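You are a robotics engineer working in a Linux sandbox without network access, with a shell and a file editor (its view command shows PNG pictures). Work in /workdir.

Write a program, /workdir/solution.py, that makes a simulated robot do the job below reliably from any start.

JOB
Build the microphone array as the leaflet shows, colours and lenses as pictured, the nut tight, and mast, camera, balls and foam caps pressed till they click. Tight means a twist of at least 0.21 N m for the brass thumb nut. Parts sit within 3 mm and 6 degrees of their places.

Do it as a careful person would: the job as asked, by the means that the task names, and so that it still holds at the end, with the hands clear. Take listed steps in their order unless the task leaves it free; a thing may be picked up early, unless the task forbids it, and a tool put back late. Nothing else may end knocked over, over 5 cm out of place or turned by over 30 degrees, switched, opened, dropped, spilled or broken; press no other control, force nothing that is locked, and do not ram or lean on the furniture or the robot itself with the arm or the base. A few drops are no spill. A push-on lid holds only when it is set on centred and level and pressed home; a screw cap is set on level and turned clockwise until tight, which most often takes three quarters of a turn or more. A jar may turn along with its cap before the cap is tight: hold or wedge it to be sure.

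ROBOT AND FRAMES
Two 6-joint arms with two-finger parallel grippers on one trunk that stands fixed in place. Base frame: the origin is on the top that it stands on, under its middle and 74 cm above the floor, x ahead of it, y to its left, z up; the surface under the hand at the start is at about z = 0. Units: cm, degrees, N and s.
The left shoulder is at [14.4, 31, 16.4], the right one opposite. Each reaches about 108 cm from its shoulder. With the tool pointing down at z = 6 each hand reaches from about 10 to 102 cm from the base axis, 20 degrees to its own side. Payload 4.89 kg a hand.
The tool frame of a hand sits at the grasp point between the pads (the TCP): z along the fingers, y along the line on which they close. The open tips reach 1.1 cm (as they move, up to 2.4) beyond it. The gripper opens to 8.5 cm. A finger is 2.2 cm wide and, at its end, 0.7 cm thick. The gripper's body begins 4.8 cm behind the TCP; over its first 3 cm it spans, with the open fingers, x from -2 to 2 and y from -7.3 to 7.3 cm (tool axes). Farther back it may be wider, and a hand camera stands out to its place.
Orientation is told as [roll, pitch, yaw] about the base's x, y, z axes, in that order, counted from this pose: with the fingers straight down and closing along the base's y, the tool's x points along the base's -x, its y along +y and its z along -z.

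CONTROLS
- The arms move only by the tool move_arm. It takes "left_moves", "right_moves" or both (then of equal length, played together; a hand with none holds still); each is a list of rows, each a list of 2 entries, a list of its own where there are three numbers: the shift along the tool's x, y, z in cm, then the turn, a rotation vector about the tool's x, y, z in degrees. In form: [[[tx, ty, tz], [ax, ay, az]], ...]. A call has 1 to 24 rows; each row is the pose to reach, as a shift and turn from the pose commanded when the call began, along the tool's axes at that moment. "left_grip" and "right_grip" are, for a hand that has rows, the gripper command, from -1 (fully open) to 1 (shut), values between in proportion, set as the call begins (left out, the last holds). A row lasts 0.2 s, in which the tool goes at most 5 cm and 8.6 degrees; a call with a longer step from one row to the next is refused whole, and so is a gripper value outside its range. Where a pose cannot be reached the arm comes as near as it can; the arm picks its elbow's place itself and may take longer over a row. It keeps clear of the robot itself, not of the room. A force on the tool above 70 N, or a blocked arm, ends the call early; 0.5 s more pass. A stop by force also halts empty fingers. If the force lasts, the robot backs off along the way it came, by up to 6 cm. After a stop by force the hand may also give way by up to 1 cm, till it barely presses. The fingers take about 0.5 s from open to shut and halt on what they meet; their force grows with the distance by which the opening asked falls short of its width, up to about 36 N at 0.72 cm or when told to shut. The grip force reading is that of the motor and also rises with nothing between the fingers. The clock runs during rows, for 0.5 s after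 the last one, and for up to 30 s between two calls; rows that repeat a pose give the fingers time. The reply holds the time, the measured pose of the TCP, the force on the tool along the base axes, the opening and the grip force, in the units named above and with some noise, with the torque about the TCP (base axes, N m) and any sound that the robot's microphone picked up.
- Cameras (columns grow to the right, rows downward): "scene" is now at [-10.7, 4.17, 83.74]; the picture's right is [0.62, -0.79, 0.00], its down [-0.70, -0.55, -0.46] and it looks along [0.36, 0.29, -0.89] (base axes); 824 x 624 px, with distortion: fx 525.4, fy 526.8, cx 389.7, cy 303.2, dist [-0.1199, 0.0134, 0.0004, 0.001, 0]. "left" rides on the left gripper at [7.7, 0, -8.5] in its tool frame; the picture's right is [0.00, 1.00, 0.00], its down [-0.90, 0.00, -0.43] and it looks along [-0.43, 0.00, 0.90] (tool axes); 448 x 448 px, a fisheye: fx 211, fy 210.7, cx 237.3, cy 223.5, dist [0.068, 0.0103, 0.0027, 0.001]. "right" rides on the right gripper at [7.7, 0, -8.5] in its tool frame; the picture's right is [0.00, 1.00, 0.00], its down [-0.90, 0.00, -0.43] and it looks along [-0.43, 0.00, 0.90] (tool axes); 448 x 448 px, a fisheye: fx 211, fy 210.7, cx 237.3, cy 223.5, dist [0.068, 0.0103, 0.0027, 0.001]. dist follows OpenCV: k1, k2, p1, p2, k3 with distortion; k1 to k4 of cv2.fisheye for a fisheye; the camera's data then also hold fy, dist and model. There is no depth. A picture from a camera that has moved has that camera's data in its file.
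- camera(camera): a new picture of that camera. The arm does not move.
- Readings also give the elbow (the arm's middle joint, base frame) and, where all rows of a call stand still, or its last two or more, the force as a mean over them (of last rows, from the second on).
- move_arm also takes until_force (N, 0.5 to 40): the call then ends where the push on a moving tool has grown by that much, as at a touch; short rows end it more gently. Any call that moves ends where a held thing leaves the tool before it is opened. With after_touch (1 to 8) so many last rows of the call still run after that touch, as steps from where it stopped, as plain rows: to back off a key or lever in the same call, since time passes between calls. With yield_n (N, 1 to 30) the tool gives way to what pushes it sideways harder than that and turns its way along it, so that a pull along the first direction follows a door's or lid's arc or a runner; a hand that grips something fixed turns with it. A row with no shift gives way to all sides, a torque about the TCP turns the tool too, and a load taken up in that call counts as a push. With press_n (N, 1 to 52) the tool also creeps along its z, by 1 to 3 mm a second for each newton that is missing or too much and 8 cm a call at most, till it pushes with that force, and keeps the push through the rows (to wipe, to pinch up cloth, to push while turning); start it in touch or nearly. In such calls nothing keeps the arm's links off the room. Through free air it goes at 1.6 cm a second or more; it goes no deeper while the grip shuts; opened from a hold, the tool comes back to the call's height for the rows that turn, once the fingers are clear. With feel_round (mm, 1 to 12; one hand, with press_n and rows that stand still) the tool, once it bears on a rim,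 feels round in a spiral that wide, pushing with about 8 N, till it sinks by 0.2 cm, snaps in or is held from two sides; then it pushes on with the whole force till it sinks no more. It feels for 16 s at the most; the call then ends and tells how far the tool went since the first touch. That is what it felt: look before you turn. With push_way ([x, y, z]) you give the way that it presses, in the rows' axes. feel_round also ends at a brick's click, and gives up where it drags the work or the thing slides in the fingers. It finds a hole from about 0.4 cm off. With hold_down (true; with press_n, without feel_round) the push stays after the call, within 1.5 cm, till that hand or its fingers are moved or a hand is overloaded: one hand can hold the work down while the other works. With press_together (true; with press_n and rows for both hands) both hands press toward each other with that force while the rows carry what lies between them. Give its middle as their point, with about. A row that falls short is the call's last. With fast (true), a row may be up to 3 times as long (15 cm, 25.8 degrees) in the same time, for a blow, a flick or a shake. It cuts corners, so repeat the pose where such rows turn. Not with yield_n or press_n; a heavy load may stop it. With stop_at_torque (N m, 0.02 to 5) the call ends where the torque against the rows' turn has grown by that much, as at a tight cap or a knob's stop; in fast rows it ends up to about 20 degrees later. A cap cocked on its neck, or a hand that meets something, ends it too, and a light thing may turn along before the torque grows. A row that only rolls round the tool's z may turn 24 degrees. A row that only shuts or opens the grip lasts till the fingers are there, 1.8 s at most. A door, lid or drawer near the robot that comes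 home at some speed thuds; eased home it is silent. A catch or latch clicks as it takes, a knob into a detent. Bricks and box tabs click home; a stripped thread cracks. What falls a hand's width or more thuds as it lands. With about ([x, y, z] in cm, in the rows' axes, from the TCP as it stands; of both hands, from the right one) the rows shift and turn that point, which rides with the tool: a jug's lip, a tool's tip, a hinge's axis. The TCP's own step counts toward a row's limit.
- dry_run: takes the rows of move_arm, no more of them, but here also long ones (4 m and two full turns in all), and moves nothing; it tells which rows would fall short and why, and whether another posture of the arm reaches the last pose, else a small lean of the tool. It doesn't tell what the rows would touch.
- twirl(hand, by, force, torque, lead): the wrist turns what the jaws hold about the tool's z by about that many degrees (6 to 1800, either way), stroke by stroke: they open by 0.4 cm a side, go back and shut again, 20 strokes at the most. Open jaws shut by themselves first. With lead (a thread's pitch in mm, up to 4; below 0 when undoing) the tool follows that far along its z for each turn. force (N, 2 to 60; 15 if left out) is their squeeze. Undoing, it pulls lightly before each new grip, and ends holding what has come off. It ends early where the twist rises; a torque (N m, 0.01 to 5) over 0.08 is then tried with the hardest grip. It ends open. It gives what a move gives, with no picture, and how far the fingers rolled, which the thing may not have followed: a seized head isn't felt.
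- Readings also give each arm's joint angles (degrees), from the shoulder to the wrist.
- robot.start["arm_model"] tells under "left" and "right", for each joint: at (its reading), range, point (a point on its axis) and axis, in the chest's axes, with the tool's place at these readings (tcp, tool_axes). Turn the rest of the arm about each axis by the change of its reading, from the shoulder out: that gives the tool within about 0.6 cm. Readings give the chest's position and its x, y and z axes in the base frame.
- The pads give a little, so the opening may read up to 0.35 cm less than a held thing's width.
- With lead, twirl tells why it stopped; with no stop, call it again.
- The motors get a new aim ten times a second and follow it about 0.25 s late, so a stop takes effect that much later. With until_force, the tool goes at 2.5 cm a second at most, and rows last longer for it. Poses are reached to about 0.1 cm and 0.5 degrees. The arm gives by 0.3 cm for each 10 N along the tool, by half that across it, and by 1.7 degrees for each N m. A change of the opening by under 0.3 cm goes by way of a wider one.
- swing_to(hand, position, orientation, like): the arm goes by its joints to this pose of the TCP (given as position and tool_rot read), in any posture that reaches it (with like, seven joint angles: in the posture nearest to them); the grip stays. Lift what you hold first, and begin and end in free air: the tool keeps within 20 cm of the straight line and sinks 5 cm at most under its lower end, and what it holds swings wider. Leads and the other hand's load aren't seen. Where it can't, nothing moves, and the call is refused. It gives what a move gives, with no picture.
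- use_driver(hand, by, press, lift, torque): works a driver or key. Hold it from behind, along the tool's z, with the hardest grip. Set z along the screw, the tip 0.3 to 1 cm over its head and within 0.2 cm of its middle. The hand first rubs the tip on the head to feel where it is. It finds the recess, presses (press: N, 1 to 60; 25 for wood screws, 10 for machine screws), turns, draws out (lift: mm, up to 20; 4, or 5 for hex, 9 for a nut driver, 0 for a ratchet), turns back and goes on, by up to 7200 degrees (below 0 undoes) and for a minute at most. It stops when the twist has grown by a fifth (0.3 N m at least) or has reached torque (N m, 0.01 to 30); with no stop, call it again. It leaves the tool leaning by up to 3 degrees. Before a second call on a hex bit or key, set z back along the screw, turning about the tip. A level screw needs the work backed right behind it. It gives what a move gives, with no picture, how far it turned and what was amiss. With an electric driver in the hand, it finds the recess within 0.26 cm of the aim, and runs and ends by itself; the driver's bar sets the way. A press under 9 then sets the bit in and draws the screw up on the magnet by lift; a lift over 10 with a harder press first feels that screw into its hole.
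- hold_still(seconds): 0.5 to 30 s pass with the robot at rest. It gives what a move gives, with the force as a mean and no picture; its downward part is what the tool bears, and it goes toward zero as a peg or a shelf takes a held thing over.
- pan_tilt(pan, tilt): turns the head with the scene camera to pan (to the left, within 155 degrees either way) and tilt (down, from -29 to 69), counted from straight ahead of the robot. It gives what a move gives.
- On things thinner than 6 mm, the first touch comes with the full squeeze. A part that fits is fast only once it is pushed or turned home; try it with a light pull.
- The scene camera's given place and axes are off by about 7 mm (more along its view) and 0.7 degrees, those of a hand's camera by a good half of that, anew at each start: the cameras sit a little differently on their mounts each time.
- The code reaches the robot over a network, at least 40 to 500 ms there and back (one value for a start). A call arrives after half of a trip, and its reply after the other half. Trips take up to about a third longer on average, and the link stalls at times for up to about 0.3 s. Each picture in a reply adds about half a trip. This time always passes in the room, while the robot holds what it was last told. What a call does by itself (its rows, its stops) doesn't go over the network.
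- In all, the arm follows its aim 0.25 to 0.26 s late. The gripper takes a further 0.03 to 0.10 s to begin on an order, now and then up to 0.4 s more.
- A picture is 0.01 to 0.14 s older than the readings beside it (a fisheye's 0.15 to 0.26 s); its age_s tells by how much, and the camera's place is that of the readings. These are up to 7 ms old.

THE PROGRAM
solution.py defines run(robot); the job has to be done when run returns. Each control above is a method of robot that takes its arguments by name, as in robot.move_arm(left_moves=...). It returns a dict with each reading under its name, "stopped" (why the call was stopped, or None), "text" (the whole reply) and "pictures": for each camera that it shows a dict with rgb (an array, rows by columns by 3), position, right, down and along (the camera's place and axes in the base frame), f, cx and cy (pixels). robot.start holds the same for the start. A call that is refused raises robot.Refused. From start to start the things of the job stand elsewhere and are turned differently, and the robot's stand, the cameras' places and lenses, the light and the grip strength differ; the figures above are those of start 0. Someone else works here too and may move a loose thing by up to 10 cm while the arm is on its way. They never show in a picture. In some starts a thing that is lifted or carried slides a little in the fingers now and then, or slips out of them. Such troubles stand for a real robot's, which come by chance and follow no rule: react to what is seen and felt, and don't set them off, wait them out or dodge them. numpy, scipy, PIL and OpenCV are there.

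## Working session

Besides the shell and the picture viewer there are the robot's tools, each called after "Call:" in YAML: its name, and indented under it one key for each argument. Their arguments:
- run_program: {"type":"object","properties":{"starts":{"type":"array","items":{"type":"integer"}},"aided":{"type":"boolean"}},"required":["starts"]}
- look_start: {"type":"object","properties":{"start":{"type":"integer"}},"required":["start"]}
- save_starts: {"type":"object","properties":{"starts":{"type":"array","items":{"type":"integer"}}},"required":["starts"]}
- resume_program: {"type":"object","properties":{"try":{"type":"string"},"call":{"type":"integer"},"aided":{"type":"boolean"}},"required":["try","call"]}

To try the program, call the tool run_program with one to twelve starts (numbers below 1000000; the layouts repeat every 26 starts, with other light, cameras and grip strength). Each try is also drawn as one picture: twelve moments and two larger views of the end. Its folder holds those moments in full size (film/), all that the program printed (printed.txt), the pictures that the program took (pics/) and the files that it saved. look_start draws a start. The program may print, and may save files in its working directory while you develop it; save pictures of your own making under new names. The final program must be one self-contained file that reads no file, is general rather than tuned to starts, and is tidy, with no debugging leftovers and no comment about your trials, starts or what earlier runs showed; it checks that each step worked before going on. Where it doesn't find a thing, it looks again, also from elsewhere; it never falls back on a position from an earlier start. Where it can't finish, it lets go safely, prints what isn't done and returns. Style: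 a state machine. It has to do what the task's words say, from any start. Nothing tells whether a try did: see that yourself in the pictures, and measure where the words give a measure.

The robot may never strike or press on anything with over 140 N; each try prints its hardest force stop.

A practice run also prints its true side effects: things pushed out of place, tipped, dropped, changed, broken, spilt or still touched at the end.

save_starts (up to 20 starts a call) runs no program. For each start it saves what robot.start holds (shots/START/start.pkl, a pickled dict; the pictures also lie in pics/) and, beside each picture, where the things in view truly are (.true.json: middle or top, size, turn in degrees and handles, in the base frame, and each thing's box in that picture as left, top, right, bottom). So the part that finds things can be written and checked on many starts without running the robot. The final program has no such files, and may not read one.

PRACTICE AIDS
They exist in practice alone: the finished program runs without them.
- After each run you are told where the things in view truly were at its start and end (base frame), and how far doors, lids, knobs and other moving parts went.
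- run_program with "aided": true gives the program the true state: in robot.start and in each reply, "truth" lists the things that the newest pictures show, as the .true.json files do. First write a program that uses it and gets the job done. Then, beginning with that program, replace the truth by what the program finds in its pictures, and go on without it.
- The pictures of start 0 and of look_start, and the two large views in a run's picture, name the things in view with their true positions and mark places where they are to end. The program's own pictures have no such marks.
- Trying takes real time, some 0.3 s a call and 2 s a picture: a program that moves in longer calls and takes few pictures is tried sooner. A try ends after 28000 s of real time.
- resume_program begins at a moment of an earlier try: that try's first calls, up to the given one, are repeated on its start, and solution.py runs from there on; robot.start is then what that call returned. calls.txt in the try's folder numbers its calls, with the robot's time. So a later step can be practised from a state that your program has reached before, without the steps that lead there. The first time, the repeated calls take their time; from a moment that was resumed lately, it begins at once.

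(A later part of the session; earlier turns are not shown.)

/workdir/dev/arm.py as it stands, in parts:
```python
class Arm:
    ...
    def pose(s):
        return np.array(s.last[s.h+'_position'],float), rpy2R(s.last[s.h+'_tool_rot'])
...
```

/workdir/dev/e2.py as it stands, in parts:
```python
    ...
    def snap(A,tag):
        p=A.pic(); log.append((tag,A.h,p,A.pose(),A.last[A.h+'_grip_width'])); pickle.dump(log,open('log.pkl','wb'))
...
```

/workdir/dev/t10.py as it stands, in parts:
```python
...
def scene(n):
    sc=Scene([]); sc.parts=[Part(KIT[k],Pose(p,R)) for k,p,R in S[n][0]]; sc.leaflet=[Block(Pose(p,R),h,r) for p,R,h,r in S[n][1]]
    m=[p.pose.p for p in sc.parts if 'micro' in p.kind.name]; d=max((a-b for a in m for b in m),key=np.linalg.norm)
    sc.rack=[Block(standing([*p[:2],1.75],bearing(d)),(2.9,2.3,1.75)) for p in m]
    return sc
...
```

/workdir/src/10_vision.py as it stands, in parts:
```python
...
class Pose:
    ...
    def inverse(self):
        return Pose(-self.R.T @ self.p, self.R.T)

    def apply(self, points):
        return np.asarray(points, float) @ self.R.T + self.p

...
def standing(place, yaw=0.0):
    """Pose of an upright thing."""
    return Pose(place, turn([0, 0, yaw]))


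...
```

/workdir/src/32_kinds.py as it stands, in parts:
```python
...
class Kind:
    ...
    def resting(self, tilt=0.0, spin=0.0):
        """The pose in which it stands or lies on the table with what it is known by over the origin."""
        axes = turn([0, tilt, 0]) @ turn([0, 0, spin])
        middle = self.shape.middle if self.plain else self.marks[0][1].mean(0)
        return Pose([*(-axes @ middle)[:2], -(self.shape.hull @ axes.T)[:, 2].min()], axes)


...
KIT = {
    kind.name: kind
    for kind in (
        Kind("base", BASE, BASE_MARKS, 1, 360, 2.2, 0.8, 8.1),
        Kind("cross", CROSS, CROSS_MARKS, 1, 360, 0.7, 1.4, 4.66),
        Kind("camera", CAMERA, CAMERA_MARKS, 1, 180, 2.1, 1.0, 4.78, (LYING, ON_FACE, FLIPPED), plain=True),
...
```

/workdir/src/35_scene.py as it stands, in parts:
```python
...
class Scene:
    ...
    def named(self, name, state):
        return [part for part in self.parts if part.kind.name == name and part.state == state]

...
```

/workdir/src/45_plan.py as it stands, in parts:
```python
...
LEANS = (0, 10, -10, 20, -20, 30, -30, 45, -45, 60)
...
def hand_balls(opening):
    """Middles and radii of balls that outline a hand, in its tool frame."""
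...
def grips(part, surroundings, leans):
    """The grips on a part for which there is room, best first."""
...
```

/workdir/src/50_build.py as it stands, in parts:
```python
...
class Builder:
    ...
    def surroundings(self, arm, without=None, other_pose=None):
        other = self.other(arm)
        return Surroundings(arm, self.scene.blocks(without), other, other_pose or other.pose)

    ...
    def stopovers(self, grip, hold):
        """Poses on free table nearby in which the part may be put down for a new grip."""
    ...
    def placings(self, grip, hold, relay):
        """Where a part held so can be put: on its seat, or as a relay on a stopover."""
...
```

```bash
cd /workdir && cat src/30_shapes.py src/32_kinds.py && cat dev/t52.py dev/t51.py dev/snap.py dev/dbg.py dev/drop.py
```

```text
# ---------------------------------------------------------------- the kit

PLATE_TOP = 1.2
POSTS = (((-6.0, 0.0), 3.2), ((6.0, 0.0), 4.6), ((0.0, 6.0), 6.0))
SHOE = (0.0, -5.55)
RINGS = {"red": (-6.58, -6.58), "yellow": (6.58, -6.58), "green": (6.58, 6.58), "blue": (-6.58, 6.58)}

BASE = Shape(
    [
        Box(15, 15, 0, PLATE_TOP),
        Box(3.2, 3.2, PLATE_TOP, 3.4),
        Box(4.0, 2.2, PLATE_TOP, 1.65, SHOE),
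        Box(1.55, 0.9, 1.65, 2.4, SHOE),
        *(rod(1.0, PLATE_TOP, top, at) for at, top in POSTS),
        *(rod(0.4, top, top + 0.65, at) for at, top in POSTS),
    ],
    [Box(2.2, 2.2, PLATE_TOP, 3.4)],
    spacing=0.3,
)
CAMERA = Shape(
    [Box(3.2, 2.1, 0, 0.7), RoundedBox(4.75, 2.2, 0.85, 3.4, 0.25), Box(4.15, 0.2, 1.1, 3.1, (0, -1.03))],
    [Box(1.6, 0.95, 0, 0.7)],
)
BALL = Shape([rod(1.3, 0, 1.1), Sphere(0.95, 1.75)], spacing=0.12)
MAST = Shape([Box(2, 2, 0, 8.45), Box(1.42, 1.42, 8.45, 9.15), rod(0.76, 9.15, 10.55)])
CROSS = Shape(
    [Box(4.2, 4.2, 0, 0.8), *(Box(16, 1.8, 0, 0.8, yaw=yaw) for yaw in (-45, 45))]
    + [rod(3.34, 0, 0.8, at) for at in RINGS.values()],
    [Box(1.5, 1.5, 0, 0.8)] + [rod(2.3, 0, 0.8, at) for at in RINGS.values()],
    spacing=0.3,
)
NUT = Shape([Lathe([(0.95, 0), (0.95, 0.55), (1.47, 0.55), (1.47, 1.5)])], [rod(1.1, 0, 1.5)], spacing=0.15)
MOUNT = Shape([Lathe([(1.0, 0), (1.11, 0.2), (1.11, 0.9), (1.5, 0.9), (1.5, 1.8)])], [rod(1.48, 0, 1.8)], spacing=0.15)
MIC_HEAD = Shape([Lathe([(1.09, 2.9), (1.09, 4.2), (0.69, 4.2), (0.69, 6.2)])], spacing=0.15)
MIC = Shape([rod(1.38, 0, 2.9), *MIC_HEAD.solids], spacing=0.15)
CAP = Shape([rod(2.82, 0, 2.33), Sphere(1.42, 2.33)], spacing=0.15)


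@dataclasses.dataclass(eq=False)
class Kind:
    """A sort of thing: how it looks and how it is gripped.

    marks pairs a tone with points of the thing that show it. period is the turn after which it
    looks the same, 0 if it is round. The fingers close on the point at the height pinch on its
    axis, and their tips go depth beyond that point. tumbles lists the tilts, each with a spin
    about its own axis, in which it may come to rest after a fall; a plain one then just looks grey.
    """

    name: str
    shape: Shape
    marks: list
    count: int = 1
    period: float = 0.0
    pinch: float = 0.0
    depth: float = 0.0
    width: float = 0.0
    tumbles: tuple = ()
    foot: float = 0.0
    plain: bool = False

    def resting(self, tilt=0.0, spin=0.0):
        """The pose in which it stands or lies on the table with what it is known by over the origin."""
        axes = turn([0, tilt, 0]) @ turn([0, 0, spin])
        middle = self.shape.middle if self.plain else self.marks[0][1].mean(0)
        return Pose([*(-axes @ middle)[:2], -(self.shape.hull @ axes.T)[:, 2].min()], axes)


RACK_FLOOR, RACK_TOP, CAMERA_DEPTH, CROSS_ARM = 0.6, 3.5, 2.25, 1.8
LYING, ON_FACE, FLIPPED = (90, 0), (90, 90), (180, 0)
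PLATE_RIM = around(lattice((-6.8, 6.8), (-6.8, 6.8), (PLATE_TOP,))[[0, 1, 3, 2]], 2.5)
BASE_MARKS = [("dark", PLATE_RIM), ("pale", lattice((-1.4, 1.4), (-6.1, -5), (1.65,)))]
CROSS_MARKS = [("pale", np.concatenate([circle(1.4, 0.8, 4, at) for at in ((0, 0), *RINGS.values())]))]
CROSS_MARKS += [(colour, np.outer((0.45, 0.55, 0.65), [*at, 0]) + 0.8 * UP) for colour, at in RINGS.items()]
CAMERA_MARKS = [("grey", lattice((-1.9, -0.7, 0.7, 1.9), (-0.6, 0.6), (3.0,)))]
CAP_MARKS = [("black", np.r_[circle(0.95, 1.2), circle(0.95, 2.5)])]


def microphone(colour):
    marks = [(colour, circle(0.9, 3.6)), (colour, circle(0.9, 3.2)), ("grey", circle(0.3, 6.1, 4))]
    return Kind(f"{colour} microphone", MIC, marks, 1, 0, 3.7, 0.5, 2.2, (LYING, FLIPPED), RACK_FLOOR)


KIT = {
    kind.name: kind
    for kind in (
        Kind("base", BASE, BASE_MARKS, 1, 360, 2.2, 0.8, 8.1),
        Kind("cross", CROSS, CROSS_MARKS, 1, 360, 0.7, 1.4, 4.66),
        Kind("camera", CAMERA, CAMERA_MARKS, 1, 180, 2.1, 1.0, 4.78, (LYING, ON_FACE, FLIPPED), plain=True),
        Kind("mast", MAST, [("grey", circle(0.65, 8.6))], 1, 90, 7.0, 1.5, 2.03, (LYING,), plain=True),
        Kind("nut", NUT, [("yellow", circle(1.05, 1.3))], 1, 0, 1.05, 0.55, 2.92, ((47, 0), LYING, FLIPPED)),
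        Kind("ball", BALL, [("pale", circle(0.45, 1.8, 6))], 3, 0, 1.75, 1.55, 1.8, ((80, 0), FLIPPED), plain=True),
        Kind("mount", MOUNT, [("dark", circle(1.1, 1.6))], 4, 0, 1.35, 0.3, 2.95, ((61, 0), LYING, FLIPPED)),
        Kind("cap", CAP, CAP_MARKS, 4, 0, 1.6, 0.8, 2.9, (LYING,)),
        *(microphone(colour) for colour in RINGS),
    )
}


@dataclasses.dataclass
class Step:
    """Where a part goes: seat counts from the part named frame, and it is aimed by the part named guide.

    The part meets its neighbour at the height entry over its seat.
    """

    name: str
    frame: str
    seat: Pose
    guide: str
    entry: float
    clicks: bool = False


CROSS_HEIGHT, THREAD = 9.7, 0.75
STEPS = (
    Step("base", "station", Pose(), "", 0.0),
    Step("camera", "base", Pose([*SHOE, 1.7]), "base", 0.75, clicks=True),
    *(Step("ball", "base", Pose([*at, top]), "base", 0.65, clicks=True) for at, top in POSTS),
    Step("mast", "base", Pose([0, 0, PLATE_TOP]), "base", 2.2, clicks=True),
    Step("cross", "base", Pose([0, 0, CROSS_HEIGHT]), "mast", 2.05),
    Step("nut", "cross", Pose([0, 0, 0.8 + THREAD]), "cross", 0.5),
    *(Step("mount", "cross", Pose([*at, 0]), "cross", 0.8) for at in RINGS.values()),
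    *(Step(f"{colour} microphone", "cross", Pose([*at, -1.0]), "cross", 2.8) for colour, at in RINGS.items()),
    *(Step("cap", "cross", Pose([*at, 3.2]), "cross", 2.0, clicks=True) for at in RINGS.values()),
)


from dev.snap import *
for c in [('038_start66',335),('038_start33',301)]:
    b=snap(*c); p=b.part=b.scene.named('ball','loose')[-1]
    if c[0]=='038_start33': p.pose=standing([38.4,-2.71,0])*KIT['ball'].resting(180)
    su=b.surroundings(b.arm,p); G=grips(p,su,LEANS); print(c,len(G),b.arm.side)
    for g in G[:8]:
        h=g.tool.inverse()*p.pose; so=b.stopovers(g,h)
        print(g.use,'yaw %.0f lean %.0f cost %.1f'%(g.tool.yaw,180-g.tool.tilt,g.cost),len(so),len(b.placings(g,h,True)),'hover gap %.2f'%su.gaps(b.hover(g),g.opening).min(), b.surroundings(b.arm).gaps(b.hover(g),8.5).min(), b.surroundings(b.arm).route(b.hover(g),8.5) is not None,b.surroundings(b.arm).route(b.hover(g),g.opening) is not None)
from dev.snap import *
import multiprocessing as mp
def job(c):
    b=snap(*c); t=time.time(); o=[str(c)+' '+b.step.name+' '+str([(p.middle,round(p.pose.tilt)) for p in b.scene.named(b.step.name,'loose')])]
    if c[0]=='038_start33':
        p=b.scene.named('ball','loose')[-1]; p.pose=standing([38.4,-2.71,0])*KIT['ball'].resting(180)
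    st=b.choose
    for i in range(8):
        try: st=st()
        except Trouble as e: o.append('TROUBLE '+str(e)); break
        if st is None: break
        o.append(st.__name__)
        if st.__name__=='sight': o.append(f'[{b.arm.side} {b.grip.use} yaw {b.grip.tool.yaw:.0f} lean {180-b.grip.tool.tilt:.0f} w {b.grip.width:.1f} cost {b.grip.cost:.1f} t{time.time()-t:.0f}]')
        if st.__name__=='set_down': o.append(f'[{b.seat.p} t{b.seat.tilt:.0f}]')
        if st.__name__=='search': break
    print(' '.join(o),'%.0fs'%(time.time()-t),flush=True)
mp.Pool(2).map(job,[('038_start66',335),('038_start33',301),('038_start59',534),('038_start11',560),('038_start11',645)],1)
from dev.sim import *
def snap(run,call):
    f=open(glob.glob(f'runs/{run}*/snaps.pkl')[0],'rb')
    while True:
        s=pickle.load(f)
        if s['call']==call: break
    r=Robot(); b=r.b=Builder(r); sc=b.scene
    ub=lambda bs:[Block(Pose(p,R),h,r) for p,R,h,r in bs]
    sc.parts=[Part(KIT[k],Pose(p,R),st) for k,p,R,st in s['parts']]; sc.leaflet=ub(s['leaflet']); sc.rack=ub(s['rack']); sc.aside=ub(s['aside']); sc.free_table=s['free']
    b.station=Pose(*s['station']); b.steps=list(STEPS[len(STEPS)-s['steps']:]); b.arm=getattr(b,s['arm'])
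    sc.review=lambda *a,**k:None
    o=b.other(b.arm); r.P[o.side]=b.park_for(b.arm); r.P[b.arm.side]=pointing_down(b.station.p+[0,0,22],-90); b.left.readings.update(r.rep())
    return b


import pickle, time, traceback
np.set_printoptions(precision=2,suppress=True,linewidth=200)
_N=[0,0]; _B=[None]
def L(*a):
    with open('log.txt','a') as f: print(*a,file=f)
def ps(p): return f"{p.p} y{p.yaw:.1f} t{p.tilt:.1f}"
_TN={'base':'array base','cross':'white cross','camera':'stereo camera'}
def _truth(arm,part,pose):
    T=[t for t in arm.readings.get('truth') or [] if all(w in t['name'] for w in part.kind.name.split())]
    if not T: return ''
    m=pose.apply(part.kind.shape.middle); t=min(T,key=lambda t:np.linalg.norm(np.array(t['centre'])-m))
    if np.linalg.norm(np.array(t['centre'])-m)>5: return ''
    return f"tb {np.array(t['centre'])-m} yaw {t['yaw']} tilt {t['tilt']}"
_look=Arm.look
def _look2(self):
    v=_look(self); b=_B[0]
    rec=dict(side=self.side,pic=self.readings['pictures'][self.side],mount=self.mounting.copy(),tool=(v.tool.p,v.tool.R),opening=v.opening,t=self.readings['t'],truth=self.readings.get('truth'),state=getattr(b,'_state',None))
    if b is not None:
        rec['parts']=[(p.kind.name,p.pose.p,p.pose.R,p.state) for p in b.scene.parts]
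        rec['part']=b.scene.parts.index(b.part) if b.part in b.scene.parts else None
        rec['hold']=(b.hold.p,b.hold.R) if b.hold else None
        rec['step']=b.steps[0].name if b.steps else None
    v.n=_N[0]; _N[0]+=1
    rec['pic']=dict(rec['pic']); rec['pic']['rgb']=cv2.imencode('.jpg',np.ascontiguousarray(rec['pic']['rgb']),[1,97,cv2.IMWRITE_JPEG_SAMPLING_FACTOR,cv2.IMWRITE_JPEG_SAMPLING_FACTOR_444])[1]
    with open('views.pkl','ab') as f: pickle.dump(rec,f)
    if b is not None and b.part is not None:
        L(f'      view {v.n}', _truth(self,b.part,self.pose*b.hold if b.hold and b.arm is self else b.part.pose))
    return v
Arm.look=_look2
_call=Arm.call
def _call2(self,control,**kw):
    _N[1]+=1
    try: r=_call(self,control,**kw)
    except Exception as e:
        L('      REFUSED',control,e); raise
    if control!='camera':
        h=self.side; l=self.readings
        extra=[x for x in r['text'].split('\n') if x and not x.startswith(('left_','right_','chest','head','t:','left joints','right joints','pictures','truth'))]
        o={k:(len(v) if k.endswith('moves') else v) for k,v in kw.items()}
        L(f"        c{_RC[0]} {control[:4]} {o} t{l['t']}",l[h+'_position'],l[h+'_tool_rot'],'F',l[h+'_contact_force'],'w',l[h+'_grip_width'],l[h+'_finger_force'],'M',l[h+'_moment'],[e[:110] for e in extra] or '')
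    return r
Arm.call=_call2
_fit=fit_shape
def fit_shape(views,shape,pose,free,*a,**k):
    f=_fit(views,shape,pose,free,*a,**k)
    import sys
    if sys._getframe(1).f_code.co_name!='sightings':
        nm=[k for k,v in globals().items() if v is shape]
        L(f"      fit {nm[0] if nm else ''} {free} sup {f.support:.2f} n{f.count} change {pose.gap(f.pose)}")
    return f
_cal=calibrate
def calibrate(v,m):
    r=_cal(v,m); L('      calib',len(v),r); return r
def _wrap(name):
    f=getattr(Builder,name)
    def g(self):
        _B[0]=self; self._state=name; t=time.process_time()
        L(f"{name} [{self.steps[0].name if self.steps else ''}] {self.arm.side} t{self.arm.readings['t']} c{_RC[0]} w{time.time()-_T0:.0f} p{time.process_time():.0f}")
        try: r=f(self)
        except Exception as e:
            L('   !!!',repr(e))
            if not isinstance(e,(Trouble,self.robot.Refused)): L(traceback.format_exc())
            raise
        finally:
            dt=time.process_time()-t
            if dt>2: L(f'      cpu {dt:.1f}')
        if name=='choose_station':
            L('      station',self.station.p,'lacking',[k.name for k in self.scene.lacking()])
        if name=='approach' and self.grip: L('      grip',ps(self.grip.tool),'cost %.2f'%self.grip.cost,'open',self.grip.opening,'relay',self.relay,'part',ps(self.part.pose))
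        return r
    g.__name__=name; setattr(Builder,name,g)
import re as _re, inspect as _in
for _n,_f in list(vars(Builder).items()):
    if _in.isfunction(_f) and _f.__code__.co_argcount==1 and _n in 'get_bearings take_stock choose_station choose search approach sight take lift carry set_down aim insert tighten release next_step recover finish inspect find_work press_home retake put_back verify check'.split(): _wrap(_n)

_RC=[0]; _RESUME=None; _T0=time.time(); _LIMIT=4800
class _Robot:
    def __init__(s,r): s._r=r; s.start=r.start; s.Refused=r.Refused
    def __getattr__(s,n):
        f=getattr(s._r,n)
        def g(**k):
            _RC[0]+=1; s.n=s.__dict__.get('n',0)+1
            if s.n>1500 or time.time()-_T0>_LIMIT or time.process_time()>900: raise RuntimeError('dev limit')
            r=f(**k)
            if n=='dry_run' and 'every row' not in r['text']: L('        dry',r['text'][r['text'].find('('):][:130])
            return r
        return g
_blk=lambda bs:[(b.pose.p,b.pose.R,b.half,b.radius) for b in bs]
_unblk=lambda bs:[Block(Pose(p,R),h,r) for p,R,h,r in bs]
_choose=Builder.choose
def _choose2(self):
    sc=self.scene
    snap=dict(call=_RC[0],parts=[(p.kind.name,p.pose.p,p.pose.R,p.state) for p in sc.parts],leaflet=_blk(sc.leaflet),rack=_blk(sc.rack),aside=_blk(sc.aside),free=sc.free_table,station=(self.station.p,self.station.R),mounts=(self.left.mounting,self.right.mounting),steps=len(self.steps),arm=self.arm.side)
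    with open('snaps.pkl','ab') as f: pickle.dump(snap,f)
    L('   SNAP',_RC[0])
    return _choose(self)
_choose2.__name__='choose'; Builder.choose=_choose2
def restore(robot,s):
    b=Builder(robot); sc=b.scene; _RC[0]=s['call']
    sc.parts=[Part(KIT[k],Pose(p,R),st) for k,p,R,st in s['parts']]; sc.leaflet=_unblk(s['leaflet']); sc.rack=_unblk(s['rack']); sc.aside=_unblk(s['aside']); sc.free_table=s['free']
    b.station=Pose(*s['station']); b.left.mounting,b.right.mounting=s['mounts']; b.steps=list(STEPS[len(STEPS)-s['steps']:]); b.arm=getattr(b,s['arm'])
    return b
def run(robot):
    robot=_Robot(robot)
    if _RESUME is None: return Builder(robot).run()
    import base64,zlib
    b=restore(robot,pickle.loads(zlib.decompress(base64.b64decode(_RESUME)))); b.get_bearings=b.choose
    if '_hook' in globals(): _hook(b)
    b.run()


_PLAN={}
_B_STARTS=[(25.7,42.0),(27.8,40.5),(25.9,41.4),(21.8,40.0),(29.8,40.6)]
_init=Builder.__init__
def _init2(self,robot):
    _init(self,robot)
    c=[t['centre'] for t in robot.start['truth'] if 'base' in t['name']]
    grpB=bool(c) and any(abs(c[0][0]-x)+abs(c[0][1]-y)<0.25 for x,y in _B_STARTS)
    rng=np.random.default_rng(int(1000*abs(robot.start['left_position'][0]))+_SEED)
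    for k in (_DROP_B if grpB else _DROP_A): _PLAN[k]=rng.uniform(0.1,0.7)
    if grpB: self.steps=self.steps[:_LAST_B]
    L('   drop plan',_PLAN)
Builder.__init__=_init2
_travel=Builder.travel
def _travel2(self,arm,goal,opening=None,onward=()):
    name=self.step.name if self.steps else ''
    if self.hold is None or self._state!='carry' or name not in _PLAN or self.relay: return _travel(self,arm,goal,opening,onward)
    legs=self.surroundings(arm).route(goal,arm.opening,self.load(arm),4.2)
    if legs is None or not arm.can_follow([p for leg in legs for p in leg],onward): return False
    share=_PLAN.pop(name); k=max(range(len(legs)),key=lambda i:np.linalg.norm((legs[i][0].p-legs[i][-1].p)[:2]))
    for leg in legs[:k]: arm.follow(leg)
    n=max(1,int(share*len(legs[k]))); arm.follow(legs[k][:n])
    L('   !!! DROP at',arm.pose.p)
    rows=[arm.row(p) for p in legs[k][n:n+2]] or [STILL]
    arm.play(rows,min(8.5,arm.opening+1.2)); arm.set_opening(0)
    raise Trouble('dropped on purpose')
Builder.travel=_travel2
_review=Scene.review
def _review2(self,views):
    before=set(self.parts); _review(self,views)
    if before:
        for p in self.parts:
            if p not in before: L('   !!! found',p.kind.name,ps(p.pose),_truth(_B[0].arm,p,p.pose))
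Scene.review=_review2
_SEED=0; _LAST_B=8; _DROP_B=['camera','ball','mast','cross']; _DROP_A=['nut','mount','red microphone','cap']; _LIMIT=3900
```

```bash
cd /workdir && cat src/35_scene.py src/40_arm.py
```

```text
# ---------------------------------------------------------------- finding things

WORK_AREA = np.array([[-6.0, -30.0], [64.0, 98.0]])
FAR, PROPPED = 4.0, 3.0


class Chart:
    """What several views show on level planes, in a grid over the table below their cameras."""

    def __init__(self, views, cell=0.3):
        self.views, self.cell = views, cell
        eyes = np.array([view.eye for view in views])
        self.spans = np.stack([eyes[:, :2] - 1.2 * eyes[:, 2:], eyes[:, :2] + 1.2 * eyes[:, 2:]], 1)
        self.corner = self.spans.min((0, 1))
        self.size = tuple(np.ceil(np.ptp(self.spans, axis=(0, 1)) / cell).astype(int) + 1)
        self.layers = {}

    def layer(self, tone, height):
        """The share of views that see a tone at each point of a plane; steep and near views count most."""
        key = tone, round(height / 0.4) * 0.4
        if key not in self.layers:
            total, weights = np.zeros(self.size, np.float32), np.full(self.size, 1e-6, np.float32)
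            for view, span in zip(self.views, self.spans):
                low, high = ((span - self.corner) / self.cell).astype(int)
                points = grid_points(self.corner + low * self.cell, high - low, self.cell, key[1])
                pixels, window = view.project(points), np.s_[low[0] : high[0], low[1] : high[1]]
                weight = view.sample(view.clear, pixels) * unit(view.eye - points)[..., 2] ** 6 / view.eye[2] ** 2
                total[window] += weight * view.sample(view.tones[tone], pixels)
                weights[window] += weight
            self.layers[key] = total / weights
        return self.layers[key]

    def peaks(self, terms, yaws, least, apart):
        """Upright poses, best first, at which the weighted tones at the terms' points add up to the least score."""
        pad = 2 + int(max(np.hypot(*points[:, :2].T).max() for _, _, points in terms) / self.cell)
        padded = functools.cache(lambda tone, height: np.pad(self.layer(tone, height), pad))
        best, turned = np.full(self.size, -np.inf, np.float32), np.zeros(self.size)
        for yaw in yaws:
            score = np.zeros(self.size, np.float32)
            for weight, tone, points in terms:
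                steps = np.rint(standing((0, 0, 0), yaw).apply(points)[:, :2] / self.cell).astype(int) + pad
                for (row, col), height in zip(steps, points[:, 2].round(1)):
                    shifted = padded(tone, height)[row : row + self.size[0], col : col + self.size[1]]
                    score += np.float32(weight / len(points)) * shifted
            score = cv2.GaussianBlur(score, (0, 0), 0.8)
            turned[score > best] = yaw
            best = np.maximum(best, score)
        tops = np.argwhere((best > least) & (best == ndimage.maximum_filter(best, int(2 * apart / self.cell))))
        found = [(best[r, c], standing([*(self.corner + self.cell * np.array([r, c])), 0], turned[r, c])) for r, c in tops]
        return sorted(found, key=lambda peak: -peak[0])


@dataclasses.dataclass(eq=False)
class Part:
    """One thing of the kit; its state is loose, held or fitted."""

    kind: Kind
    pose: Pose
    state: str = "loose"

    @property
    def middle(self):
        return self.pose.apply(self.kind.shape.middle)

    @property
    def upright(self):
        return self.pose.tilt < 3

    @property
    def lying(self):
        return 3 <= self.pose.tilt < 135

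    @property
    def free(self):
        """The ways in which a fit may move it on the table."""
        return SLIDE_TURN if self.kind.period or self.lying else SLIDE

    @property
    def looks(self):
        """Pairs of a tone and the points in the room that show it."""
        kind = self.kind
        marks = [("grey", kind.shape.crown(self.pose.R[2]))] if kind.plain and not self.upright else kind.marks
        return [(tone, self.pose.apply(points)) for tone, points in marks]

    @property
    def blocks(self):
        return [block.placed(self.pose) for block in self.kind.shape.blocks]

    @property
    def top(self):
        return self.pose.apply(self.kind.shape.hull)[:, 2].max()

    @property
    def bottom(self):
        return self.pose.apply(self.kind.shape.hull)[:, 2].min()

    @property
    def overturned(self):
        """Its pose with top and bottom swapped."""
        middle = Pose(self.kind.shape.middle)
        return self.pose * middle * Pose(axes=DOWN) * middle.inverse()

    def likeness(self, view):
        """How much a view shows the part's tones where they should be."""
        return np.mean([tone_share([view], tone, points, 0) or 0 for tone, points in self.looks])

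    def shows_in(self, view, most_wood=0.3):
        """Whether a view shows the part's tone, or at least not the table's, where the part should be."""
        tone, points = self.looks[0]
        own, wood = (tone_share([view], name, points, 0.3) for name in (tone, "wood"))
        return own is not None and (own > 0.5 or wood < most_wood)


def tone_share(views, tone, points, least=0.6):
    """How much the points show a tone in the views that see enough of them, or None if no view does."""
    shares = []
    for view in views:
        seen = view.sees(points)
        if seen.mean() > least:
            shares.append(view.tone_at(tone, points[seen]).mean())
    return float(np.mean(shares)) if shares else None


def best_views(views, points, count=4):
    """The nearest views that show some of the points."""
    showing = [view for view in views if view.sees(points).mean() > 0.3]
    return sorted(showing, key=lambda view: np.linalg.norm(view.eye - points.mean(0)))[:count]


def propped_fit(views, kind, level):
    """Fit a wide part that may rest aslant on other things, near a level pose."""

    def unlikeness(changes):
        axes, score = turn(changes[3:].T) @ level.R, 0.0
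        for (tone, points), view in itertools.product(kind.marks, views):
            placed = np.einsum("nij,mj->nmi", axes, points) + (level.p + changes[:3].T)[:, None]
            score -= np.sqrt(len(points)) * view.sample(view.tones[tone] & view.clear, view.project(placed)).mean(1)
        return score

    bounds = [(-limit, limit) for limit in (3, 3, 4, 36, 36, 15)]
    best = optimize.differential_evolution(unlikeness, bounds, seed=0, polish=False, updating="deferred", vectorized=True)
    return fit_shape(views, kind.shape, level.nudged(best.x), ANY_WAY, 0)


def settle(views, guess, place, rest):
    """The best fit of a part that was sighted at a place in a resting pose."""
    kind, near = guess.kind, best_views(views, guess.looks[0][1])
    if kind.name == "cross" and rest.p[2] == PROPPED:
        return propped_fit(near, kind, guess.pose)
    swing = 15 if guess.lying else 45 if kind.period == 90 else yaw_step(kind) * bool(kind.period)
    poses = [place * standing((0, 0, 0), yaw) * rest for yaw in range(0, 360 if guess.lying else 1, 30)]
    fit = max((fit_shape(near, kind.shape, pose, guess.free, 0.5, swing) for pose in poses), key=lambda fit: fit.support)
    if kind.name == "camera" and guess.upright:
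        facing = face_forward(best_views(views, guess.looks[0][1], 12), fit.pose)
        fit = fit_shape(near, kind.shape, facing, SLIDE_TURN, 0.2)
    return fit


def yaw_step(kind):
    return min(15, 70 / kind.shape.reach)


def sightings(chart, kind, rest, admits):
    """Parts of a kind that the chart shows in a resting pose at places that a test admits, with the merit of each."""
    model = Part(kind, rest)
    (tone, marks), looks = model.looks[0], model.looks
    grown = (rest.apply(kind.shape.hull)[:, None] + circle(0.65, 0, 12)).reshape(-1, 3)
    outline = around(cv2.convexHull(grown[:, :2].astype(np.float32))[:, 0], 0.1)
    outline = outline[np.linspace(0, len(outline), 20, endpoint=False).astype(int)]
    outline = np.c_[outline, np.full(len(outline), marks[:, 2].mean() - 0.3)]
    terms = [(1 / len(looks), *look) for look in looks] + [(-1, tone, outline)]
    peaks = chart.peaks(terms, np.arange(0, 360 if model.lying else kind.period or 1, yaw_step(kind)), 0.4, 1.2)
    peaks = (peak for peak in peaks if in_work_area(peak[1].p) and admits(Part(kind, peak[1] * rest)))
    found = []
    for score, place in itertools.islice(peaks, 2 * kind.count + 4):
        views = best_views(chart.views, place.apply(marks))
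        if views and (model.bottom > 1 or (tone_share(views, "wood", place.apply(outline), 0.3) or 0) > 0.35):
            fit = settle(chart.views, Part(kind, place * rest), place, rest)
            steepness = max(unit(view.eye - place.p)[2] for view in views)
            if fit.support > 0.45 and score * fit.support > 0.28:
                found.append((score * (fit.support * steepness) ** 2, Part(kind, fit.pose)))
    return found


def face_forward(views, pose):
    """The stereo camera's pose, turned about if the best view of its sides shows the black front on the other one."""
    middle = pose.apply(CAMERA.middle)
    view = max(views, key=lambda view: abs((view.eye - middle) @ pose.R[:, 1]) / np.sum((view.eye - middle) ** 2))
    side = np.sign(pose.inverse().apply(view.eye)[1])
    face = pose.apply(lattice(np.linspace(-1.7, 1.7, 15), (1.12 * side,), np.linspace(1.5, 2.7, 5)))
    black = view.tone_at("unlit", face).mean() > 0.3
    return pose * standing((0, 0, 0), 0 if black == (side < 0) else 180)


def in_work_area(point):
    return bool(np.all((point[:2] > WORK_AREA[0]) & (point[:2] < WORK_AREA[1])))


class Room:
    """Blocks that things and hands have to keep clear of."""

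    def __init__(self, blocks):
        self.places = np.array([block.pose.p for block in blocks])
        self.axes = np.array([block.pose.R for block in blocks])
        self.halves = np.array([block.half for block in blocks], float)
        self.radii = np.array([block.radius for block in blocks])
        self.bounds = np.linalg.norm(self.halves, axis=1) + self.radii

    def gaps(self, points, radii=0.0):
        """The distance from each block to the nearest of the balls, counted up to FAR."""
        middle = points.mean(0)
        spread = (np.linalg.norm(points - middle, axis=1) + radii).max()
        near = np.linalg.norm(self.places - middle, axis=1) < self.bounds + spread + FAR
        local = (points - self.places[near, None]) @ self.axes[near]
        x, y, z = np.moveaxis(np.abs(local) - self.halves[near, None], -1, 0)
        across = corner_distance(x, y) - self.radii[near, None]
        gaps = np.full(len(near), FAR)
        gaps[near] = np.minimum((corner_distance(across, z) - radii).min(1), FAR)
        return gaps


def corner_distance(first, second):
    return np.hypot(np.maximum(first, 0), np.maximum(second, 0)) + np.minimum(np.maximum(first, second), 0)


def column(place, radius, height):
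    return Block(Pose([*place[:2], height / 2]), (0, 0, height / 2), radius)


class Scene:
    """What is known of the things on the table."""

    def __init__(self, pillars):
        self.pillars, self.parts, self.free_table = pillars, [], None
        self.leaflet, self.rack, self.aside, self.fallen = [], [], [], set()

    def named(self, name, state):
        return [part for part in self.parts if part.kind.name == name and part.state == state]

    def lacking(self):
        return [kind for kind in KIT.values() if sum(part.kind is kind for part in self.parts) < kind.count]

    def blocks(self, without=None):
        placed = [part for part in self.parts if part is not without and part.state != "held"]
        return self.leaflet + self.rack + self.aside + [block for part in placed for block in part.blocks]

    def rests(self, kind):
        """The poses to look for: the one in which a kind is laid out, and all others if one of them may have fallen."""
        rests = [Pose(kind.foot * UP)]
        if kind in self.fallen and kind.name == "cross":
            rests.append(Pose(PROPPED * UP))
        elif kind in self.fallen and kind.tumbles:
            tumbled = [Pose()] + [kind.resting(*tumble) for tumble in kind.tumbles]
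            rests += [rest.shifted(level * UP) for level in (0, PLATE_TOP, RACK_TOP) for rest in tumbled]
        return rests

    def taken(self, part):
        """The room in which a further part cannot lie; the rack is open to one that stands on its floor."""
        placed = [block for other in self.parts if other.state != "held" for block in other.blocks]
        return Room(self.pillars + self.leaflet + placed + ([] if part.pose.p[2] == RACK_FLOOR else self.rack))

    def admits(self, part):
        """Whether a part's middle is in free room, and over the base or the rack if it is as high as their tops."""
        if part.bottom > 1 and part.kind.tumbles:
            ledges = self.rack if part.bottom > 2 else [base.blocks[0] for base in self.named("base", "fitted")]
            if not ledges or Room(ledges).gaps(np.array([[*part.middle[:2], 0.6]])).min() > 0:
                return False
        return self.taken(part).gaps(part.middle[None]).min() > 0.4

    def overlaps(self, part):
        """Whether a small part would reach well into other things."""
        return bool(part.kind.tumbles) and self.taken(part).gaps(part.pose.apply(part.kind.shape.hull)).min() < -0.55

    def find_leaflet(self, views):
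        """Find the leaflet by its lower and side edges and block the room that it and its stand take up."""
        lean, along = Pose(axes=turn([0, 28, 0])), np.linspace(-20, 20, 11)
        terms = [
            (1.0, "grey", lean.apply(np.r_[lattice((0,), along, (0.8,)), lattice((0,), (-20.2, 20.2), (3, 6, 9, 12))])),
            (0.5, "wood", lattice((-1.2,), along, (0,))),
            (0.5, "wood", lean.apply(lattice((0,), (-22.5, 22.5), (0, 3, 6)))),
        ]
        peaks = Chart(views, 0.5).peaks(terms, np.arange(-60, 61, 2), 1.55, 10)
        if peaks:
            sheet, stand = Block(lean * Pose([3.2, 0, 15]), (3.5, 21.3, 15)), Block(Pose([16, 0, 8]), (7, 21.3, 8))
            self.leaflet = [block.placed(peaks[0][1]) for block in (sheet, stand)]
        return bool(peaks)

    def chart_table(self, views):
        """Note, for a grid of spots, half the side of the largest square of bare table round each."""
        chart = Chart(views, 0.5)
        spots, bare = grid_points(chart.corner, chart.size, chart.cell), chart.layer("wood", 0) > 0.6
        for part in self.parts:
            bare |= np.linalg.norm(spots - part.pose.p, axis=-1) < part.kind.shape.reach / 2 + 1.5
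        reach = ndimage.distance_transform_cdt(np.pad(bare, 1))[1:-1, 1:-1] * chart.cell
        self.free_table = spots[::3, ::3].reshape(-1, 3), reach[::3, ::3].ravel()

    def fence_off(self, spot):
        """Block the room of whatever stands to the right of the bare table round a spot."""
        spots, bare = self.free_table
        covered = spots[(bare == 0) & (np.abs(spots[:, 0] - spot[0]) < 3) & (spots[:, 1] < spot[1]), 1]
        edge = covered.max(initial=spot[1] - 30) + 1
        self.aside = [Block(Pose([x + 25, edge - 40, 0]), (25, 40, top)) for x, top in ((15, 7), (42, 16), (48, 28))]

    def review(self, views):
        """Forget the loose parts that the views show to be gone, and look in them for all that are lacking."""
        for part in [part for part in self.parts if part.state == "loose"]:
            steep = [view for view in views if unit(view.eye - part.middle)[2] > 0.72]
            tone, marks = part.looks[0]
            share = tone_share(steep, tone, marks)
            if share is not None and share < 0.2 and tone_share(steep, "wood", marks) > 0.6:
                self.parts.remove(part)
        if not self.lacking():
            return
        chart = Chart(views)
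        for kinds in ([KIT["base"]], [KIT["cross"]], KIT.values()):
            wanted = [(kind, rest) for kind in kinds if kind in self.lacking() for rest in self.rests(kind)]
            found = [sighting for kind, rest in wanted for sighting in sightings(chart, kind, rest, self.admits)]
            for merit, part in sorted(found, key=lambda sighting: -sighting[0]):
                plausible = merit > 0.15 * (part.kind in self.fallen) and self.admits(part) and not self.overlaps(part)
                if plausible and part.kind in self.lacking():
                    self.parts.append(part)
        self.place_rack()

    def place_rack(self):
        """Block the room of the rack, which runs along the microphones that stand in it."""
        feet = [part.pose.p for part in self.parts if part.state == "loose" and 0 < part.pose.p[2] == part.kind.foot]
        along = bearing(max((a - b for a in feet for b in feet), key=np.linalg.norm, default=UP))
        for foot in feet:
            if not any(np.linalg.norm((block.pose.p - foot)[:2]) < 1 for block in self.rack):
                self.rack.append(Block(standing([*foot[:2], RACK_TOP / 2], along), (2.9, 2.3, RACK_TOP / 2)))


# ---------------------------------------------------------------- the arms

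STILL = [[0.0, 0.0, 0.0], [0.0, 0.0, 0.0]]
UPPER_ARM, FOREARM, SIDESTEP, WRIST_BACK, WRIST_UP = 42.5, 39.2, 13.4, 10.0, 24.2
ROWS_PER_CALL = 24


class Trouble(Exception):
    """A step did not work out."""


@dataclasses.dataclass
class Posture:
    """Where an arm's joints are for a pose of its tool; swivel and roll are its first and last angle."""

    swivel: float
    roll: float
    stretch: float
    joints: np.ndarray

    @property
    def possible(self):
        return 18.5 < self.stretch < 81.2 and abs(self.roll) < 171

    @property
    def strain(self):
        """Zero in the middle of the arm's range, one at its ends."""
        return float(max(ramp(self.stretch, 27, 18.5), ramp(self.stretch, 76, 81.2), ramp(abs(self.roll), 140, 171)))

    def links(self):
        """Blocks round the links from the shoulder to the hand."""
        blocks = []
        for first, last in zip(self.joints, self.joints[1:]):
            axes = Rotation.align_vectors([last - first], [UP])[0].as_matrix()
            blocks.append(Block(Pose((first + last) / 2, axes), (0, 0, np.linalg.norm(last - first) / 2 + 4), 6.0))
        return blocks

    def balls(self):
        """Middles of balls that fill the links from the shoulder to the wrist."""
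        return np.concatenate([np.linspace(a, b, 6) for a, b in zip(self.joints[1:], self.joints[2:-1])])


class Arm:
    """One arm: moves counted from its measured pose, the gripper and the hand camera."""

    def __init__(self, robot, side, readings):
        self.robot, self.side, self.readings = robot, side, readings
        self.sign = 1 if side == "right" else -1
        self.shoulder = np.add(readings["arm_model"][side]["point"][0], readings["chest position"])
        self.pillar = [column(self.shoulder, 7.5, 3.0), column(self.shoulder, 6.3, 22.5)]
        self.mounting = np.zeros(6)
        self.sounds = []

    def reading(self, name):
        return self.readings[f"{self.side}_{name}"]

    @property
    def pose(self):
        angles = Rotation.from_euler("xyz", self.reading("tool_rot"), degrees=True)
        return Pose(self.reading("position"), angles.as_matrix() @ DOWN)

    @property
    def opening(self):
        return self.reading("grip_width")

    @property
    def force(self):
        return np.array(self.reading("contact_force"), float)

    def posture(self, tool):
        top = tool.apply([0, 0, -WRIST_UP])
        radius = max(np.linalg.norm((top - self.shoulder)[:2]), SIDESTEP)
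        swivel = bearing(top - self.shoulder) - self.sign * np.degrees(np.arcsin(SIDESTEP / radius))
        sideways = heading(swivel + 90)
        outward = unit(np.cross(tool.R[:, 2], sideways))
        back = top - WRIST_BACK * outward
        across = self.sign * SIDESTEP * sideways
        way = back - across - self.shoulder
        stretch = np.linalg.norm(way)
        along = np.clip((UPPER_ARM**2 - FOREARM**2 + stretch**2) / (2 * stretch), -UPPER_ARM, UPPER_ARM)
        elbow = self.shoulder + (along * way + np.sqrt(UPPER_ARM**2 - along**2) * np.cross(way, sideways)) / stretch
        roll = np.degrees(np.arctan2(outward @ tool.R[:, 1], -outward @ tool.R[:, 0]))
        joints = [self.shoulder, self.shoulder + across, elbow + across, elbow, back - across, back, top, tool.p]
        return Posture(swivel, roll, stretch, np.array(joints))

    def sweep(self, start, goal, radius=None, pace=4.2):
        """Poses from start to goal, a row apart, round the arm's own axis and within the range of its last joint.

        With a radius, the middle of the way keeps that distance from the axis.
        """
        first, last = self.posture(start), self.posture(goal)
        spin = (last.swivel - first.swivel) - (last.roll - first.roll)
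        rest = Pose(axes=start.R).gap(Pose(axes=turn([0, 0, -spin]) @ goal.R))[3:]
        ends = np.array([pose.p - self.shoulder for pose in (start, goal)])
        shares = np.linspace(0, 1, 61)
        radii, angles, heights = np.linspace(*np.c_[np.hypot(*ends.T[:2]), bearing(ends.T), ends[:, 2]], len(shares)).T
        if radius:
            radii += (radius - radii) * np.minimum(np.minimum(shares, 1 - shares) / 0.17, 1)
        places = self.shoulder + np.c_[radii * np.cos(np.radians(angles)), radii * np.sin(np.radians(angles)), heights]
        turning = (abs(spin) + np.linalg.norm(rest)) * shares[1] / min(7.5, 2.5 * pace)
        rows = np.r_[0, np.cumsum(np.maximum(np.linalg.norm(np.diff(places, axis=0), axis=1) / pace, turning))]
        count = max(1, int(np.ceil(rows[-1])))
        return [
            Pose([np.interp(s, shares, axis) for axis in places.T], turn([0, 0, s * spin]) @ turn(s * rest) @ start.R)
            for s in np.interp(np.r_[0.5, np.arange(1.5, count), count] / count * rows[-1], rows, shares)
        ]

    def call(self, control, **arguments):
        reply = getattr(self.robot, control)(**arguments)
        self.readings.update(reply)
        self.sounds += [line for line in reply["text"].splitlines() if line.startswith("heard")]
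        return reply

    def play(self, rows, opening=None, **options):
        """Run rows; whether the call ended early at the touch or twist that the options ask for."""
        options[f"{self.side}_moves"] = rows
        if opening is not None:
            options[f"{self.side}_grip"] = float(np.clip(1 - 2 * opening / FULL_OPENING, -1, 1))
        reply = self.call("move_arm", **options)
        expected = len(options) > 1 + (opening is not None) and "left the tool" not in (reply["stopped"] or "")
        if "out of reach" in reply["text"] or (reply["stopped"] and not expected):
            raise Trouble(f"the {self.side} arm stopped short: {reply['stopped'] or 'out of reach'}")
        return bool(reply["stopped"])

    def row(self, goal):
        return np.reshape(Pose().gap(self.pose.inverse() * goal), (2, 3)).tolist()

    def can_follow(self, path, onward=()):
        """Whether the robot finds that every pose of a path, and those beyond it, are in reach and clear of itself."""
        rows, twist = [], np.zeros(3)
        picks = np.unique(np.linspace(0, len(path) - 1, ROWS_PER_CALL - len(onward)).round().astype(int))
        for pose in [*(path[index] for index in picks), *onward]:
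            shift, short = np.array(self.row(pose))
            twist = min((short, short - 360 * unit(short)), key=lambda way: np.linalg.norm(way - twist))
            rows.append([shift.tolist(), twist.tolist()])
        try:
            return "every row" in self.robot.dry_run(**{f"{self.side}_moves": rows})["text"]
        except self.robot.Refused:
            return False

    def can_reach(self, poses):
        """Whether the robot finds that it can come down from above to the first of some poses and go on to the others."""
        first, last = (pose.shifted(max(0, 22 - pose.p[2]) * UP) for pose in (self.pose, poses[0]))
        return self.can_follow([first, *self.sweep(first, last, 32)], poses)

    def follow(self, path, opening=None):
        for piece in np.array_split(np.array(path, object), -(-len(path) // (ROWS_PER_CALL - 3))):
            self.play([self.row(pose) for pose in piece], opening)

    def line(self, goal, step):
        """Rows along the straight way to a pose, gently begun and ended."""
        shift, twist = np.array(self.row(goal))
        count = int(np.ceil(max(np.linalg.norm(shift) / step, np.linalg.norm(twist) / 8.0, 1e-6)))
        shares = np.arange(1, count + 1) / count
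        if count > 2:
            shares = np.r_[0.5, np.arange(1.5, count), count] / count
        return [[(shift * share).tolist(), (twist * share).tolist()] for share in shares]

    def go(self, goal, step=2.0, **options):
        """Move straight to a pose; whether a touch that the options ask for came first."""
        for _ in range(12):
            rows = self.line(goal, step)
            touched = self.play(rows[:ROWS_PER_CALL], **options)
            if touched or len(rows) <= ROWS_PER_CALL:
                return touched
        raise Trouble(f"the {self.side} arm makes no headway")

    def rise(self, height, step=2.0):
        self.go(self.pose.shifted(height * UP), step)

    def align(self, goal, slack=0.06):
        """Take out what is left between the measured pose and the goal."""
        for _ in range(3):
            gap = self.pose.gap(goal)
            if np.linalg.norm(gap[:3]) < slack and np.linalg.norm(gap[3:]) < 0.8:
                break
            self.go(goal, 1.0)

    def press(self, force, **options):
        """Push straight down with a force, whichever way the tool leans."""
        self.play([STILL] * 6, press_n=force, push_way=(-self.pose.R[2]).tolist(), **options)

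    def set_opening(self, opening):
        self.play([STILL], opening)

    def rest(self, seconds=0.6):
        self.call("hold_still", seconds=seconds)

    def look(self):
        self.rest()
        picture = self.call("camera", camera=self.side)["pictures"][self.side]
        return View(picture, self.mounting, self.pose, self.opening)
```

```bash
cd /workdir && sed -n 296,306p src/50_build.py; cat > dev/t53.py <<'E'
from dev.snap import *
for c in [('038_start66',335),('038_start33',301)]:
    b=snap(*c); p=b.part=b.scene.named('ball','loose')[-1]
    if c[0]=='038_start33': p.pose=standing([38.4,-2.71,0])*KIT['ball'].resting(180)
    su=b.surroundings(b.arm,p); G=grips(p,su,LEANS); print(c,len(G),b.arm.side,p.middle,p.pose.tilt)
    for g in G[:40:3]:
        h=g.tool.inverse()*p.pose; so=b.stopovers(g,h)
        t=so[0]*h.inverse(); pts,r=hand_balls(2.8)
        t2=so[-1]*h.inverse()
        print(g.use,'yaw %.0f lean %.0f cost %.1f'%(g.tool.yaw,180-g.tool.tilt,g.cost),len(so),len(b.placings(g,h,True)),'lean at setdown %.0f low %.2f'%(180-t.tilt,(t.apply(pts)[:,2]-1.15*r).min()),'| %.0f low %.2f'%(180-t2.tilt,(t2.apply(pts)[:,2]-1.15*r).min()), 'tips low %.2f %.2f'%(t.apply(pts[r==0])[:,2].min(),t2.apply(pts[r==0])[:,2].min()))
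E
OMP_NUM_THREADS=1 python3 -m dev.t53
```

```text
        options = []
        for leans in (LEANS[:1], LEANS):
            for part, arm in itertools.product(self.scene.named(self.step.name, "loose"), (self.left, self.right)):
                found = grips(part, self.surroundings(arm, part, self.park_for(arm)), leans)
                penalty = 1.5 * (arm is not self.nearer_arm(part)) + 4 * self.failed.count((part, arm))
                options += [(grip.cost + penalty, part, arm) for grip in found[:1]]
            if options and min(option[0] for option in options) < 1.0:
                break
        if not options:
            return self.search
        _, self.part, arm = min(options, key=lambda option: option[0])
('038_start66', 335) 8 right [33.47  0.91  0.88] 80.00000000000001
stand yaw 84 lean 30 cost 5.4 36 0 lean at setdown 50 low -0.83 | 50 low -0.83 tips low 0.13 0.13
stand yaw 84 lean 20 cost 6.3 36 0 lean at setdown 60 low -2.74 | 60 low -2.74 tips low 0.67 0.67
stand yaw 84 lean 20 cost 7.5 36 0 lean at setdown 60 low -2.11 | 60 low -2.11 tips low 1.30 1.30
('038_start33', 301) 24 right [38.4  -2.71  1.35] 180.0
stand yaw 0 lean 45 cost 6.5 72 0 lean at setdown 45 low -0.50 | 135 low -20.79 tips low -0.50 -7.28
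stand yaw 180 lean 30 cost 7.4 72 0 lean at setdown 120 low -16.39 | 60 low -3.54 tips low -5.85 -0.13
stand yaw 15 lean 45 cost 8.1 72 0 lean at setdown 45 low -0.50 | 135 low -20.79 tips low -0.50 -7.28
stand yaw 0 lean 30 cost 8.4 72 0 lean at setdown 60 low -0.75 | 120 low -15.77 tips low -0.75 -5.23
stand yaw -15 lean 45 cost 8.7 72 0 lean at setdown 45 low -0.50 | 135 low -20.79 tips low -0.50 -7.28
stand yaw 180 lean 30 cost 8.9 72 0 lean at setdown 120 low -15.78 | 60 low -4.15 tips low -5.25 -0.73
stand yaw -165 lean 30 cost 9.4 72 0 lean at setdown 120 low -16.39 | 60 low -3.54 tips low -5.85 -0.13
stand yaw 15 lean 30 cost 11.6 72 0 lean at setdown 60 low -0.73 | 120 low -15.78 tips low -0.73 -5.25
```

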